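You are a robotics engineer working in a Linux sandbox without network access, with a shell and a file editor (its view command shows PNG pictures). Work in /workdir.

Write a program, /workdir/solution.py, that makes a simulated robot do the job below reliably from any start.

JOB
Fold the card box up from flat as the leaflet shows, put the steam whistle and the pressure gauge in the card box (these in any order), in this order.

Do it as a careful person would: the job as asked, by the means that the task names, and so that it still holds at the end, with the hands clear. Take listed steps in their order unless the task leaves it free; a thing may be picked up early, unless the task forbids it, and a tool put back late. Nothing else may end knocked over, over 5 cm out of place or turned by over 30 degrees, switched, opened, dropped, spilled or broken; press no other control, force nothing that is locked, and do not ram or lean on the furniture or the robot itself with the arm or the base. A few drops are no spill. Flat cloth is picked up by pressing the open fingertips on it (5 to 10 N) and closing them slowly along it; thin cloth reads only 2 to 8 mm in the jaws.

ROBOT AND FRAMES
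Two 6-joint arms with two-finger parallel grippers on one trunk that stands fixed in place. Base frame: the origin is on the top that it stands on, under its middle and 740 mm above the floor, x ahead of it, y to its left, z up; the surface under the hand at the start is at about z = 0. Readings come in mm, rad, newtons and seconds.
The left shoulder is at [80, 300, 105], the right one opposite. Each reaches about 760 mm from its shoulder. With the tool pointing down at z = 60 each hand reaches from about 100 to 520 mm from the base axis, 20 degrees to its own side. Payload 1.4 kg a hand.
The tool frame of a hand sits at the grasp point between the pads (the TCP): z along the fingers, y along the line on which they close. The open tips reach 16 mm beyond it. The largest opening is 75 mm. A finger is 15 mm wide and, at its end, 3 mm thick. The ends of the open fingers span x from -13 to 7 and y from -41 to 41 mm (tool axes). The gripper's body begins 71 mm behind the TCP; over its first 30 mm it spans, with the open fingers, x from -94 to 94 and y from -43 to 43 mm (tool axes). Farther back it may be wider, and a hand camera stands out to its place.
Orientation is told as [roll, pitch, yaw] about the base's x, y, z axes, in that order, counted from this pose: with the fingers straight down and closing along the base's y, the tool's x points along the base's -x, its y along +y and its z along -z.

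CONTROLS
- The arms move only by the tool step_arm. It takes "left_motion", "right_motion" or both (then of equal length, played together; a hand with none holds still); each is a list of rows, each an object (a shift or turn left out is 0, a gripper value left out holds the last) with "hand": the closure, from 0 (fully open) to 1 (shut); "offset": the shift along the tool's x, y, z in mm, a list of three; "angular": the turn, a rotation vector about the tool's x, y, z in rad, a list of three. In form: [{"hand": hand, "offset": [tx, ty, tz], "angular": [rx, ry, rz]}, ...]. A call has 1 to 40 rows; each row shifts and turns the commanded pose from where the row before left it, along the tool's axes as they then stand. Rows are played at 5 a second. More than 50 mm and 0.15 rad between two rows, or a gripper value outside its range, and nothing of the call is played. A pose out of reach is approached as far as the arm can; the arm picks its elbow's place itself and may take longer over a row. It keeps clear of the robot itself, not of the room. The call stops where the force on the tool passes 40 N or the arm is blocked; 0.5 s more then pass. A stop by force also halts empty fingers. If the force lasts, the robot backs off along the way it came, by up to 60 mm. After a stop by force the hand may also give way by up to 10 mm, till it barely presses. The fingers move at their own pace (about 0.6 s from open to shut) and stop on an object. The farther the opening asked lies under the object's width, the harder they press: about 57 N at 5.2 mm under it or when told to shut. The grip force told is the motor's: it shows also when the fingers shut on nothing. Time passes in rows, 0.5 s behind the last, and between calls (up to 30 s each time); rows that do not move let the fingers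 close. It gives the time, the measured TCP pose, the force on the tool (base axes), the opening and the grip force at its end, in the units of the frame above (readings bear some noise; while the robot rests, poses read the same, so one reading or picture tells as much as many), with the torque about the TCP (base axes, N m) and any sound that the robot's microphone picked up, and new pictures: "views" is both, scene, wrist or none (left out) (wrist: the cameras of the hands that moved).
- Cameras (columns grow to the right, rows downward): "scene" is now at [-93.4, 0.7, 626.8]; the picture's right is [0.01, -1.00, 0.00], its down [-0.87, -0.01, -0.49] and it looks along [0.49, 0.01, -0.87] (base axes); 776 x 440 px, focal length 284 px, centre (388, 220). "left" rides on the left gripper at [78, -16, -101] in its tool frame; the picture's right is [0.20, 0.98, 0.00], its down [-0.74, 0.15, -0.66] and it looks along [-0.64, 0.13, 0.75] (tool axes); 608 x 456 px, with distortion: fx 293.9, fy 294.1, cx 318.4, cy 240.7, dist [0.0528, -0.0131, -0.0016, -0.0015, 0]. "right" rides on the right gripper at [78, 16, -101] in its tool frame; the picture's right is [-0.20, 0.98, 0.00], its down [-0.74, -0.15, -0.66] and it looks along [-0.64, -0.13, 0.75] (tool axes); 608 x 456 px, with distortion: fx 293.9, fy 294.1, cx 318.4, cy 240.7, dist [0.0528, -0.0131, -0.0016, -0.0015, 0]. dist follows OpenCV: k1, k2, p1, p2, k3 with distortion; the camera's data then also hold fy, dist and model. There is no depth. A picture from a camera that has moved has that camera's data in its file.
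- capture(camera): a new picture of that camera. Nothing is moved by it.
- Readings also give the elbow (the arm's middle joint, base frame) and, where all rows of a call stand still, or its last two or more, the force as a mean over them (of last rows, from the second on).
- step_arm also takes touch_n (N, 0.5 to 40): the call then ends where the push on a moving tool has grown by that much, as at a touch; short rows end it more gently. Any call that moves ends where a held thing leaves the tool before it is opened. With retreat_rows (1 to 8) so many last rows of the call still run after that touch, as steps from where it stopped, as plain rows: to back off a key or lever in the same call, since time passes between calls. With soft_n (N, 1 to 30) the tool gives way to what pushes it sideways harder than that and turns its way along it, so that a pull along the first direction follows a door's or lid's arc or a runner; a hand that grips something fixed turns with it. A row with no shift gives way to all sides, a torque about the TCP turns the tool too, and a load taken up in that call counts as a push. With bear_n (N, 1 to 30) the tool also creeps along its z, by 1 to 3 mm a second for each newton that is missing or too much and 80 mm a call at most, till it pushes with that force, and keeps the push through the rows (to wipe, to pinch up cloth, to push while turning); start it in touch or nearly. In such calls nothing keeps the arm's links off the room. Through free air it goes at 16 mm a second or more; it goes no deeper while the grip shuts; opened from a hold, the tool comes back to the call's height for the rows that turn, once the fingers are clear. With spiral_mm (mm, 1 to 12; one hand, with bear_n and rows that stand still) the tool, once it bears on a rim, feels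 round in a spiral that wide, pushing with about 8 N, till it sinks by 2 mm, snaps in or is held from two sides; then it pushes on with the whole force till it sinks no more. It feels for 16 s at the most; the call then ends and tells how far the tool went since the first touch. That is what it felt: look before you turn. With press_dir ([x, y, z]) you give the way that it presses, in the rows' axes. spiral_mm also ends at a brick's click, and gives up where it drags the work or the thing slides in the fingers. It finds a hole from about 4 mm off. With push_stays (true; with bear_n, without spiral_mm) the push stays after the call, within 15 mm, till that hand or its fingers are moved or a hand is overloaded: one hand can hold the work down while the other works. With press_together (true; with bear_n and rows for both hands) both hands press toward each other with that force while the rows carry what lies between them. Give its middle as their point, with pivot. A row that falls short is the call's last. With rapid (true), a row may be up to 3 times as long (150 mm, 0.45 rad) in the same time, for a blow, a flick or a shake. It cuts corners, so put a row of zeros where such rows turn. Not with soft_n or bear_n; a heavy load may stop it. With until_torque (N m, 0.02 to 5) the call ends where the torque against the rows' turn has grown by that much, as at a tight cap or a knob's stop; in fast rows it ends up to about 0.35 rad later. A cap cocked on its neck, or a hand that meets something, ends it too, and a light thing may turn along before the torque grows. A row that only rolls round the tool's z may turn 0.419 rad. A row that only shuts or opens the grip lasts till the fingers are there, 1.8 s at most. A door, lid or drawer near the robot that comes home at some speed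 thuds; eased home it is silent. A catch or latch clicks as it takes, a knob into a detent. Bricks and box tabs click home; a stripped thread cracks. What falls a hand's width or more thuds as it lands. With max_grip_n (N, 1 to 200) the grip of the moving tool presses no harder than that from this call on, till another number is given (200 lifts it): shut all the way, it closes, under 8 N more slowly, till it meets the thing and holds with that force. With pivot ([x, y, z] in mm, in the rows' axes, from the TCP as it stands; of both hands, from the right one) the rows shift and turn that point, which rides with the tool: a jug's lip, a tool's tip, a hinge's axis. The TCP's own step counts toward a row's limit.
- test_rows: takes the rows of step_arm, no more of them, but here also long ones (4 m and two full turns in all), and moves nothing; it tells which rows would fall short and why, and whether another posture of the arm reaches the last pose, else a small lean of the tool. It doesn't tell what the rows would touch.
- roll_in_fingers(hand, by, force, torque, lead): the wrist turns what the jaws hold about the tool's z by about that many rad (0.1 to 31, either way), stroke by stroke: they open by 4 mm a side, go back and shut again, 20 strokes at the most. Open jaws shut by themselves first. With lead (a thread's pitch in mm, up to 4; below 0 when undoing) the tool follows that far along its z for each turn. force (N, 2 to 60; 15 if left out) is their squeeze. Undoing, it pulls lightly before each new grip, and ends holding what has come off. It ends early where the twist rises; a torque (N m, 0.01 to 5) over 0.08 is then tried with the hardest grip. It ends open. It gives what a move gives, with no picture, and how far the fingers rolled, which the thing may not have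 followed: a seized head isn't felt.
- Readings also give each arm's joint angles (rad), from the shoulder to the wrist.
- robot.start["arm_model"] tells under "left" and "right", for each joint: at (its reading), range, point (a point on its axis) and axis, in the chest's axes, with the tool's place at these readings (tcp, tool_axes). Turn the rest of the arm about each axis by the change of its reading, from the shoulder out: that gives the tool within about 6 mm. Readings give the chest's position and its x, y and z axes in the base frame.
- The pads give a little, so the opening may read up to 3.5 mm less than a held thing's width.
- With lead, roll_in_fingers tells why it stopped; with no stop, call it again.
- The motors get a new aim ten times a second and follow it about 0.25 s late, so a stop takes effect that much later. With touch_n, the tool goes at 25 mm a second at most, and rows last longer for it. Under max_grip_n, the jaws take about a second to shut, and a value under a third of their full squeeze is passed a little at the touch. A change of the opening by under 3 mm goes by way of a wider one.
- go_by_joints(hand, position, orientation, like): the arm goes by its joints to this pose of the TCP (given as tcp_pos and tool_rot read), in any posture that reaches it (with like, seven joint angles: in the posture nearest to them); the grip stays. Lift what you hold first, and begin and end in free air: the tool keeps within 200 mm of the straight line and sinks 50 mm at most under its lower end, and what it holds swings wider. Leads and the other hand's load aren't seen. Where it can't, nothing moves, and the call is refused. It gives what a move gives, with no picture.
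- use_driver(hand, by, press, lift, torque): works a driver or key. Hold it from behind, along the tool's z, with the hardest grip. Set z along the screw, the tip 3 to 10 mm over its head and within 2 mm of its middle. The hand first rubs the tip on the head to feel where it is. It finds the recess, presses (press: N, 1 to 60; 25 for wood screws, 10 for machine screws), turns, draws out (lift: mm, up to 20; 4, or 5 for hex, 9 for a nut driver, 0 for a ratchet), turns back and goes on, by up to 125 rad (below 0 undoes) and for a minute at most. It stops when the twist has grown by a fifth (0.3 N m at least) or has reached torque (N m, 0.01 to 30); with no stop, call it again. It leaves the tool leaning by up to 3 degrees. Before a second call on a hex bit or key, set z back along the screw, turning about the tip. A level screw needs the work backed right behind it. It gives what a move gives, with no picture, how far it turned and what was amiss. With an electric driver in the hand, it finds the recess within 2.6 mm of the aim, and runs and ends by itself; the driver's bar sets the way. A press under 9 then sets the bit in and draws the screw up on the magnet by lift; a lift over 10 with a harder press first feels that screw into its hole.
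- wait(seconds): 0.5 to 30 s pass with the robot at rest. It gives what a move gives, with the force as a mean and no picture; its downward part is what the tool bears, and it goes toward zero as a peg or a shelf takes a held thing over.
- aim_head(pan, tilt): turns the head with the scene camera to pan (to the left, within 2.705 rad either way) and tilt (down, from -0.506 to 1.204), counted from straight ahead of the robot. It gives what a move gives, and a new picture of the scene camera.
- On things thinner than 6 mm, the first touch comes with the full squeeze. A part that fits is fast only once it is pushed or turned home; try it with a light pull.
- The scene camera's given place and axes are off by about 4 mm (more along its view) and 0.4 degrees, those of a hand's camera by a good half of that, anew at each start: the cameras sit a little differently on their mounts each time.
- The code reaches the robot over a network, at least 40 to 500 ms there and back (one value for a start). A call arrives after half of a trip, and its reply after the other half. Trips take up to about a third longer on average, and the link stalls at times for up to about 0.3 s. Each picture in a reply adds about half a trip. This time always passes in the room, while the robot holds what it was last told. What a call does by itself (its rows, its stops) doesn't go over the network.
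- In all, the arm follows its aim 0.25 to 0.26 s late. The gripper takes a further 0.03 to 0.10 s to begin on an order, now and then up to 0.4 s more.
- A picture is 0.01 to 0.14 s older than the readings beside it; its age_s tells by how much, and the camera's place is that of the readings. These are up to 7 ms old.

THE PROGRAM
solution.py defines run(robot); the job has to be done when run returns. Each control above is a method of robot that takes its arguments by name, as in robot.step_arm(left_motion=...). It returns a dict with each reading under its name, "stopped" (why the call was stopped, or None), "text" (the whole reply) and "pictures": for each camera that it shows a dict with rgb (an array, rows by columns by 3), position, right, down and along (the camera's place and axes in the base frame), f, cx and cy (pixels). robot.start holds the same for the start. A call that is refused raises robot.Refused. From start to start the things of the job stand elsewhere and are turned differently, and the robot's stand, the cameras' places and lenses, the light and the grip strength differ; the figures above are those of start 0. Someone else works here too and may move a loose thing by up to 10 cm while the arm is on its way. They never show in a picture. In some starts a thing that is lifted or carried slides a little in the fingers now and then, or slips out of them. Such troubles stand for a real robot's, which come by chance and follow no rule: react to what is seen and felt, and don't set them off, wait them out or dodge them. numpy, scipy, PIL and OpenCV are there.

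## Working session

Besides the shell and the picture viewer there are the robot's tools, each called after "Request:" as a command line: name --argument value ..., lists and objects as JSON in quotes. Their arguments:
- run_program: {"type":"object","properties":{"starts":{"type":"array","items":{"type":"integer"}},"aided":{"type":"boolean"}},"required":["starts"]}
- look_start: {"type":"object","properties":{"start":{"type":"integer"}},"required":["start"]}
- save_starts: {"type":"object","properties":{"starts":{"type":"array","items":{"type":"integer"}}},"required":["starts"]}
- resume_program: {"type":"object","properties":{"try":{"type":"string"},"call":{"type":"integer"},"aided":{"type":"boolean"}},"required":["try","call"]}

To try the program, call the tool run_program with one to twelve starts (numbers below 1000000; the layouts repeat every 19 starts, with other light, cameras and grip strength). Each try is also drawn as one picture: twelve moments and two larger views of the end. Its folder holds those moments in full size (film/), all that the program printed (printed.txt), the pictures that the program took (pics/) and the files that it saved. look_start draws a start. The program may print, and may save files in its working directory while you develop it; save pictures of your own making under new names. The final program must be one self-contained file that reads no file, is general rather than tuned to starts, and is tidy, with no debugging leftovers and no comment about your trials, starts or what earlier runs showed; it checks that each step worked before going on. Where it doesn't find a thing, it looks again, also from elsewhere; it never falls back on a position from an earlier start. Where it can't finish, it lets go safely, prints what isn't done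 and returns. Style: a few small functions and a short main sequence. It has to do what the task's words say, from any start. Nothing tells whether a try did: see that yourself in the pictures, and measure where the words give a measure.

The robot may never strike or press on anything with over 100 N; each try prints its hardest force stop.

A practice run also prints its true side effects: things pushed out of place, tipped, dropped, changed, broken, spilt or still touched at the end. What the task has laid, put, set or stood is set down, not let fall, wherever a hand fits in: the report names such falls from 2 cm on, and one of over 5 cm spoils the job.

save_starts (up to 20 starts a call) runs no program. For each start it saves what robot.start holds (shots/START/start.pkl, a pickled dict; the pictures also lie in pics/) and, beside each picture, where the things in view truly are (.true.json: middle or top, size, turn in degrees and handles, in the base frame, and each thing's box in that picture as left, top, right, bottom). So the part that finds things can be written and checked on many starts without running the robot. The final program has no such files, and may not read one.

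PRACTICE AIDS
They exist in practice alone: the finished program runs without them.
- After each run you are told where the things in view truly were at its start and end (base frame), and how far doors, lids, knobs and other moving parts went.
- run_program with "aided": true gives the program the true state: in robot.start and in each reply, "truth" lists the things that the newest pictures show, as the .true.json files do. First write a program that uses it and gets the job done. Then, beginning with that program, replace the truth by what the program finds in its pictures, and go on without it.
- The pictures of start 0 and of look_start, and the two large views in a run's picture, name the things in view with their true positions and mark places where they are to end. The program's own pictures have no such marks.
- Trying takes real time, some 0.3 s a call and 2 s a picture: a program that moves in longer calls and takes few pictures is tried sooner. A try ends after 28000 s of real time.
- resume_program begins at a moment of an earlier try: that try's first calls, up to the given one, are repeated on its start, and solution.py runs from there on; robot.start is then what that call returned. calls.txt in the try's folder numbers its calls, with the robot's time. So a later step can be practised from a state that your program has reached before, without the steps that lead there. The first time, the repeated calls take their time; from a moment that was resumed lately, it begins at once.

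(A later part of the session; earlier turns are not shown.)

```bash
cd /workdir && sed -n 1,420p solution.py
```

```text
"""Fold a roll-end card box up from flat, then put the steam whistle and the pressure gauge in it.

The blank is followed by fitting its edges in the cameras' pictures, which also shows what the arms misread.
Things that lie in the way are set aside, and the blank is slid to where both arms reach its creases. Then the long
walls are stood up, the ears folded in, and each end is rolled over its ears till the tabs click into the floor.
Every stroke is checked by sight or feel, and repeated where it fell short.
"""
import contextlib
import copy
import functools
import itertools
import re

import cv2
import numpy as np
from scipy.spatial.transform import Rotation

# Lengths are in mm and forces in N. Angles are in rad, except fold angles and
# hand attitudes, which are in degrees.
LEFT, RIGHT = 1, -1
NAME = {LEFT: "left", RIGHT: "right"}
UP = np.array([0.0, 0.0, 1.0])
TOOL_DOWN = np.diag([-1.0, 1.0, -1.0])


class Trouble(Exception):
    """A step that could not be brought to its end."""


class Moved(Trouble):
    """Something was found, but not where the step needs it."""


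def vec(*values):
    return np.array(values, float)


def turn(vector):
    return cv2.Rodrigues(np.asarray(vector, float))[0]


def turn_vector(matrix):
    return Rotation.from_matrix(matrix).as_rotvec()


def attitude(yaw, pitch=0.0, roll=0.0):
    """Tool axes: yaw is where the fingers' sloping side points, pitch leans the tips that way."""
    return Rotation.from_euler("xyz", [roll, -pitch, yaw], degrees=True).as_matrix() @ TOOL_DOWN


def heading_of(tool):
    return np.degrees(np.arctan2(-tool[1, 0], -tool[0, 0]))


def by_cost(choice):
    return choice[0]


def wrap(angle, period=2 * np.pi):
    return (angle + period / 2) % period - period / 2


class Camera:
    """A picture and the place that it was taken from."""

    def __init__(self, picture, position=None, axes=None):
        self.rgb = picture["rgb"]
        self.position = np.array(picture["position"], float) if position is None else position
        self.axes = np.array([picture[k] for k in ("right", "down", "along")], float) if axes is None else axes
        self.focal = vec(picture["f"], picture.get("fy", picture["f"]))
        self.centre = vec(picture["cx"], picture["cy"])
        self.dist = np.array(picture.get("dist", [0] * 5), float)

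    def project(self, points):
        local = (np.asarray(points, float) - self.position) @ self.axes.T
        depth = np.maximum(local[..., 2], 1.0)
        x, y = local[..., 0] / depth, local[..., 1] / depth
        k1, k2, p1, p2 = self.dist[:4]
        r2 = np.minimum(x * x + y * y, 2.5)
        gain = 1 + k1 * r2 + k2 * r2 * r2
        bent = np.stack([x * gain + 2 * p1 * x * y + p2 * (r2 + 2 * x * x),
                         y * gain + 2 * p2 * x * y + p1 * (r2 + 2 * y * y)], -1)
        return np.where(local[..., 2:] > 5, np.clip(bent, -9, 9) * self.focal + self.centre, -1e4)

    def inside(self, pixels, margin=4):
        size = np.array(self.rgb.shape[1::-1])
        return ((pixels > margin) & (pixels < size - 1 - margin)).all(-1)


# ---------------------------------------------------------------- arms

JOINTS = [0, 1, 3, 4, 5, 6]
STIFFNESS = vec(80, 80, 80, 10, 10, 10) * 1000      # N mm per rad
FRICTION_LAG = np.radians([0.25, 0.58, 0.54, 0.33, 0.48, 0.43])
OPENING = 75.0
TIP = vec(0, 0, 16)                                 # middle of the fingertips' end, tool axes


class Arm:
    """Kinematics of one arm, with what it reads and what it was last told."""

    def __init__(self, start, side):
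        self.side, self.name = side, NAME[side]
        model = start["arm_model"][self.name]
        chest, origin = np.array(start["chest axes"]).T, np.array(start["chest position"])
        self.home = np.array(model["at"])[JOINTS]
        self.range = np.array(model["range"])[JOINTS]
        self.points = np.array(model["point"])[JOINTS] @ chest.T + origin
        axes = np.array(model["axis"])[JOINTS] @ chest.T
        self.axes = axes / np.linalg.norm(axes, axis=1, keepdims=True)
        self.tcp = chest @ model["tcp"] + origin
        self.tool = Rotation.from_matrix(chest @ np.array(model["tool_axes"]).T).as_matrix()
        self.aim, self.meant = self.home.copy(), self.home.copy()
        self.lag, self.trim = np.zeros(6), np.zeros(6)
        self.gap, self.load, self.adrift = OPENING, np.zeros((2, 3)), False
        self.read(start)
        (tcp, tool), camera = self.chain(self.joints)[:2], Camera(start["pictures"][self.name])
        self.mount, self.mount_checked = ((camera.position - tcp) @ tool, camera.axes @ tool), False

    def chain(self, joints):
        """TCP, tool axes, and a point and the axis of every joint."""
        rotation, shift, points, axes = np.eye(3), np.zeros(3), [], []
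        for point, axis, angle in zip(self.points, self.axes, joints - self.home):
            points.append(rotation @ point + shift)
            axes.append(rotation @ axis)
            step = turn(axis * angle)
            shift = shift + rotation @ (point - step @ point)
            rotation = rotation @ step
        return rotation @ self.tcp + shift, rotation @ self.tool, np.array(points), np.array(axes)

    def tip(self, joints):
        tcp, tool = self.chain(joints)[:2]
        return tcp + tool @ TIP, tool

    def solve(self, tip, tool, joints, limits):
        """Joint angles for a pose of the fingertips, and the miss. At a joint's limit the tool's attitude yields."""
        for _ in range(30):
            tcp, now, points, axes = self.chain(joints)
            here = tcp + now @ TIP
            error = np.r_[tip - here, turn_vector(tool @ now.T)]
            jacobian, free = np.r_[np.cross(axes, here - points).T, axes.T], np.ones(6, bool)
            for weight in (vec(1, 1, 1, 100, 100, 100), vec(1, 1, 1, 30, 30, 30)):
                scaled = jacobian * free * weight[:, None]
                step = np.linalg.solve(scaled.T @ scaled + 9 * np.eye(6), scaled.T @ (error * weight))
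                free &= np.where(step > 0, joints < limits[:, 1], joints > limits[:, 0])
                if free.all():
                    break
            if np.abs(step).max() < 2e-4:
                break
            joints = np.clip(joints + step * min(1, 0.4 / np.abs(step).max()), *limits.T)
        return joints, np.linalg.norm(error * vec(1, 1, 1, 30, 30, 30))

    def give(self, joints, force, torque=(0, 0, 0)):
        """How far the soft joints must be led for the fingertips to push with a force."""
        tcp, tool, points, axes = self.chain(joints)
        return (np.cross(axes, tcp + tool @ TIP - points) @ force + axes @ torque) / STIFFNESS

    def read(self, reply):
        self.joints = np.array(reply[self.name + "_joint angles"])[JOINTS]
        self.width = reply[self.name + "_width"]

    def lead(self, joints, slack, force, torque):
        """The aim that brings the joints, against their friction and softness, to these angles under this load."""
        step = joints - self.meant
        self.lag = np.clip(self.lag + 3 * step, -FRICTION_LAG, FRICTION_LAG)
        self.trim = self.trim * np.exp(-np.abs(step).max() / 0.3)
        self.meant, self.load = joints, np.array([force, torque])
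        return np.clip(joints + self.lag + self.trim + self.give(joints + slack, force, torque), *(self.range + (0.02, -0.02)).T)

    def let_be(self, aim):
        """After a call that was cut short at an aim, go on from the readings."""
        self.meant, self.aim, self.adrift = self.joints.copy(), aim.copy(), True
        self.lag, self.trim, self.load = np.zeros(6), np.zeros(6), np.zeros((2, 3))

    def rows_needed(self, aim):
        (p0, r0), (p1, r1) = self.chain(self.aim)[:2], self.chain(aim)[:2]
        return 1 + int(max(np.linalg.norm(p1 - p0) / 45, np.linalg.norm(turn_vector(r0.T @ r1)) / 0.14))

    def row_to(self, aim, gap):
        (p0, r0), (p1, r1) = self.chain(self.aim)[:2], self.chain(aim)[:2]
        self.aim, self.gap = aim, gap
        return {"offset": (r0.T @ (p1 - p0)).tolist(), "angular": turn_vector(r0.T @ r1).tolist(),
                "hand": float(np.clip(1 - gap / OPENING, 0, 1))}


def finger_rims(width):
    """Points along the long edges of both fingers, in tool axes."""
    sections = np.array([(-72, -94, 27), (-42, -52, 17), (-20, -32, 8), (14, -4, 3)])
    return np.array([(x, side * (width / 2 + y), z) for z in np.arange(14, -72, -2) for side in (1, -1)
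                     for x in (7, np.interp(z, *sections.T[:2])) for y in (0, np.interp(z, *sections.T[::2]))])


def hand_hulls(width):
    """Convex pieces of a hand in tool axes, the two fingers' first."""
    hulls = []
    for sections in ([(14, -4, 3), (-20, -32, 8)], [(-20, -32, 8), (-42, -52, 17), (-72, -94, 27)]):
        for side in (1, -1):
            hulls.append([(x, side * (width / 2 + y), z) for z, back, thick in sections
                          for x in (7, back) for y in (0, thick)])
    hulls.append([(x, y, z) for x in (8, -96) for y in (-50, 50) for z in (-70, -106)])
    hulls.append([(x, y, z) for x in (-12, -78) for y in (-32, 32) for z in (-106, -225)])
    hulls.append([(x, y, z) for x in (0, 108) for y in (-30, 30) for z in (-96, -132)])
    return [np.array(hull, float) for hull in hulls]


# ---------------------------------------------------------------- the blank
# The box's own frame: origin under the floor's middle, x across, y along, z up.

THICK = 3.0
HALF_WIDTH, HALF_LENGTH = 61.5, 93.2
WALL_EDGE, EAR_CREASE, TOP_CREASE, INNER_CREASE, INNER_EDGE = 109.5, 90.0, 141.3, 148.0, 194.3
NEAR, FAR = -1, 1
WALLS = [("wall", s) for s in (NEAR, FAR)]
EARS = [("ear", s, t) for t in (LEFT, RIGHT) for s in (NEAR, FAR)]
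ENDS = [(part, t) for t in (LEFT, RIGHT) for part in ("outer", "top", "inner")]
HINGES = WALLS + EARS + ENDS
PANELS = ["floor"] + HINGES


def describe(panel):
    """A panel's parent, a point and the axis of its crease, its outline and its cut edges, all laid flat."""
    if panel == "floor":
        outline = [(s * HALF_WIDTH, t * HALF_LENGTH) for s, t in ((1, 1), (-1, 1), (-1, -1), (1, -1))]
        slot = [(19.5, 84.5), (19.5, 89.1), (45.2, 89.1), (45.2, 84.5), (19.5, 84.5)]
        cuts = [(vec(*slot[::s * t][i]) * (s, t), vec(*slot[::s * t][i + 1]) * (s, t))
                for s in (1, -1) for t in (1, -1) for i in range(4)]
        return None, None, None, np.array(outline), cuts
    kind, s, t = panel[0], panel[1], panel[-1]
    if kind == "wall":
        parent, mirror, cut = "floor", (s, 1), [1]
        outline = [(HALF_WIDTH, -EAR_CREASE), (WALL_EDGE, -EAR_CREASE), (WALL_EDGE, EAR_CREASE), (HALF_WIDTH, EAR_CREASE)]
    elif kind == "ear":
        parent, mirror, cut = ("wall", s), (s, t), [1, 2, 3, 5]
        outline = [(64.9, EAR_CREASE), (107.5, EAR_CREASE), (105.4, 122.4), (91.6, 147.5), (68, 147.5), (64.9, 143.5)]
    else:
        parent, mirror, cut, y0, y1, x0, x1 = {
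            "outer": ("floor", (1, t), [1, 3], HALF_LENGTH, TOP_CREASE, 63, 63),
            "top": (("outer", t), (1, t), [], TOP_CREASE, INNER_CREASE, 59.1, 58.7),
            "inner": (("top", t), (1, t), [1, 2, 3], INNER_CREASE, INNER_EDGE, 58.7, 55.9)}[kind]
        outline = [(-x0, y0), (x0, y0), (x1, y1), (-x1, y1)]
    cuts = [(outline[i], outline[(i + 1) % len(outline)]) for i in cut]
    if kind == "inner":
        tab = INNER_EDGE + 3.1
        cuts[1:2] = [((a, y), (b, y)) for a, b, y in ((55.9, 46, INNER_EDGE), (41, 24, tab), (18, -18, INNER_EDGE),
                                                     (-24, -41, tab), (-46, -55.9, INNER_EDGE))]
    cuts = [(vec(*a) * mirror, vec(*b) * mirror)[::mirror[0] * mirror[1]] for a, b in cuts]
    outline = (np.array(outline, float) * mirror)[::mirror[0] * mirror[1]]
    if kind == "wall":
        return parent, vec(s * HALF_WIDTH, 0, THICK / 2), vec(0, -s, 0), outline, cuts
    return parent, vec(0, np.abs(outline[:, 1]).min() * t, THICK / 2), vec(t, 0, 0), outline, cuts


SHAPE = {panel: describe(panel) for panel in PANELS}


def edge_samples(spacing=4.0):
    """Points along the cut edges and the creases that fold to ridges: panel number, place, direction, and whether on a ridge."""
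    samples = []
    for number, panel in enumerate(PANELS):
        _, point, axis, outline, cuts = SHAPE[panel]
        edges = [(a, b, 0) for a, b in cuts]
        if panel[0] in ("wall", "outer", "top"):
            outward = 0.8 * vec(axis[1], -axis[0])
            edges += [(a + outward, b + outward, 1) for a, b in zip(outline, np.roll(outline, -1, 0))
                      if abs(((a + b) / 2 - point[:2]) @ outward) < 0.01]
        for a, b, ridge in edges:
            length = np.linalg.norm(b - a)
            count = max(1, int(length / spacing))
            samples += [(number, *(a + (b - a) * (i + 0.5) / count), *((b - a) / length), ridge) for i in range(count)]
    samples = np.array(samples)
    return samples[:, 0].astype(int), samples[:, 1:3], samples[:, 3:5], samples[:, 5] > 0


EDGE_PANEL, EDGE_POINT, EDGE_ALONG, EDGE_RIDGE = edge_samples()


def carried_by(panel):
    return [] if panel == "floor" else [panel] + carried_by(SHAPE[panel][0])


CARRIES = np.array([[hinge in carried_by(panel) for hinge in HINGES] for panel in PANELS])


def panel_frames(folds, rotation=np.eye(3), origin=np.zeros(3)):
    """For every panel the turn and shift that take it from the flat blank to its place."""
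    frames = {"floor": (rotation, origin)}
    for panel in HINGES:
        parent, point, axis = SHAPE[panel][:3]
        bend, (rotation, origin) = turn(axis * np.radians(folds.get(panel, 0))), frames[parent]
        frames[panel] = rotation @ bend, origin + rotation @ (point - bend @ point)
    return frames


def panel_hulls(frames):
    """Points around every panel."""
    hulls = []
    for panel, (rotation, origin) in frames.items():
        outline = SHAPE[panel][3]
        rim = np.linspace(outline, np.roll(outline, -1, 0), 6, endpoint=False).reshape(-1, 2)
        hulls.append(np.concatenate([rim @ rotation[:, :2].T + origin + z * rotation[:, 2] for z in (0, THICK)]))
    return hulls


def beyond(outline, points):
    """How far points lie outside a convex outline."""
    along = np.roll(outline, -1, 0) - outline
    along /= np.linalg.norm(along, axis=1, keepdims=True)
    offset = points[..., None, :2] - outline
    return (along[:, 1] * offset[..., 0] - along[:, 0] * offset[..., 1]).max(-1)


def hidden(frames, eye, points, owners):
    """Which points lie behind another panel, seen from the eye."""
    covered = np.zeros(len(points), bool)
    for number, panel in enumerate(PANELS):
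        rotation, origin = frames[panel]
        start = (eye - origin) @ rotation - UP * THICK / 2
        end = (points - origin) @ rotation - UP * THICK / 2
        crosses = (end[:, 2] * np.sign(start[2]) < -1) & (owners != number)
        share = start[2] / np.where(crosses, start[2] - end[:, 2], 1)
        covered |= crosses & (beyond(SHAPE[panel][3], start + (end - start) * share[:, None]) < 2)
    return covered


# ---------------------------------------------------------------- seeing the box

BOX, FOLDS, HEAD = slice(0, 3), slice(3, 15), slice(27, 33)
SLACK = {LEFT: slice(15, 21), RIGHT: slice(21, 27)}


def card_coloured(rgb):
    red, green, blue = np.moveaxis(np.asarray(rgb, np.float32), -1, 0)
    return (red - green > 0.06 * red) & (green > blue) & (red > 30)


def table_coloured(rgb):
    red, green, blue = np.moveaxis(np.asarray(rgb, np.float32), -1, 0)
    return (green - red > 0.025 * green) & (green - blue > -0.02 * green) & (green - np.minimum(red, blue) > 0.09 * green + 1)


def colour_cast(pixels):
    """A camera's gain for each colour, from pixels that mostly show the grey robot."""
    grey = pixels[~table_coloured(pixels) & (pixels.max(1) > 25) & (pixels.max(1) < 245)]
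    cast = np.clip(np.median(grey / grey[:, 1:2], 0), 0.8, 1.2) if len(grey) else np.ones(3)
    return (cast / cast.max()).astype(np.float32)


def silhouette(camera, hulls, margin):
    mask = np.zeros(camera.rgb.shape[:2], np.uint8)
    for pixels in map(camera.project, hulls):
        pixels = pixels[pixels[:, 0] > -9999]
        if len(pixels) > 2:
            cv2.fillConvexPoly(mask, cv2.convexHull(pixels.round().astype(np.int32)), 1)
    return cv2.dilate(mask, np.ones((2 * margin + 1,) * 2, np.uint8)) > 0


def steepest_fall(values, strength, steps, reach):
    """Along each line of values: the place of the strongest fall within reach, and its strength."""
    score = np.minimum(strength, 0.5) * np.exp(-0.5 * (steps / reach[:, None]) ** 2) + 0.2 * strength
    best, rows = np.argmax(score * (np.abs(steps) <= reach[:, None]), 1), np.arange(len(values))
    slope = np.pad(values[:, 5:-7] - values[:, 7:-5], ((0, 0), (1, 1)), constant_values=-1e3)
    for _ in range(3):
        best = best + np.argmax([slope[rows, best + k] for k in range(3)], 0) - 1
    before, peak, after = (slope[rows, best + k] for k in range(3))
    shift = np.clip(0.25 * (before - after) / np.minimum(before - 2 * peak + after, -1e-6), -0.25, 0.25)
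    return steps[best] + shift, strength[rows, best] > 0.13


def find_edges(image, pixels, normals, rims, reach):
    """For every pixel, how far along its normal the card's face darkens and the table begins, and whether they do."""
    steps = np.arange(-reach.max() - 3, reach.max() + 3.01, 0.5)
    side = normals[:, None, ::-1] * (1, -1)

    def colours(shift):
        line = pixels[:, None] + (steps + shift[:, None])[..., None] * normals[:, None]
        return sum(cv2.remap(image, (line + k * side).astype(np.float32), None, cv2.INTER_LINEAR,
                             borderMode=cv2.BORDER_REPLICATE) for k in (-1, 0, 1)) / 3

    face, rim = colours(0 * rims), colours(rims)
    red, warmth = face[..., 0], rim[..., 0] - rim[..., 1]
    darkening = (red[:, 4:-8] - red[:, 8:-4]) / (red[:, 4:-8] + 20) * card_coloured(face[:, :-12])
    greening = (warmth[:, 4:-8] - warmth[:, 8:-4]) / (warmth[:, :-12] - warmth[:, 12:] + 10).clip(10)
    greening *= card_coloured(rim[:, :-12]) & table_coloured(rim[:, 12:])
    return np.swapaxes([steepest_fall(values, strength, steps[6:-6], reach)
                        for values, strength in ((red, darkening), (warmth, greening))], 0, 1)


class World:
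    """A Kalman estimate of the box's place, its folds, and what the arms and the head misread."""

    def __init__(self, arms):
        self.arms, self.casts = arms, {}
        self.state = np.zeros(33)
        self.cover = np.diag(np.r_[8, 8, 0.05, [0.01] * 12, [np.radians(3)] * 12, [3] * 3, [0.006] * 3] ** 2)

    def doubt(self, part, spread):
        index = np.arange(len(self.state))[part]
        self.cover[index, index] += np.square(spread)

    def fold(self, hinge):
        return self.state[FOLDS][HINGES.index(hinge)]

    def assume(self, part, value, spread):
        self.state[part] = value
        self.cover[part, :] = self.cover[:, part] = 0
        self.doubt(part, spread)

    def expect(self, folds):
        for hinge, angle in folds.items():
            self.assume(FOLDS.start + HINGES.index(hinge), angle, 11 if hinge in EARS else 7)

    def touch(self, arm, height):
        """Take in that an arm's fingertips are at a known height."""
        joints = self.true_joints(arm)
        tip, (_, _, points, axes) = arm.tip(joints)[0], arm.chain(joints)
        gain = np.zeros(len(self.state))
        gain[SLACK[arm.side]] = np.cross(axes, tip - points)[:, 2]
        share = self.cover @ gain / (gain @ self.cover @ gain + 1)
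        self.state += share * (height - tip[2])
        self.cover -= np.outer(share, gain @ self.cover)
```

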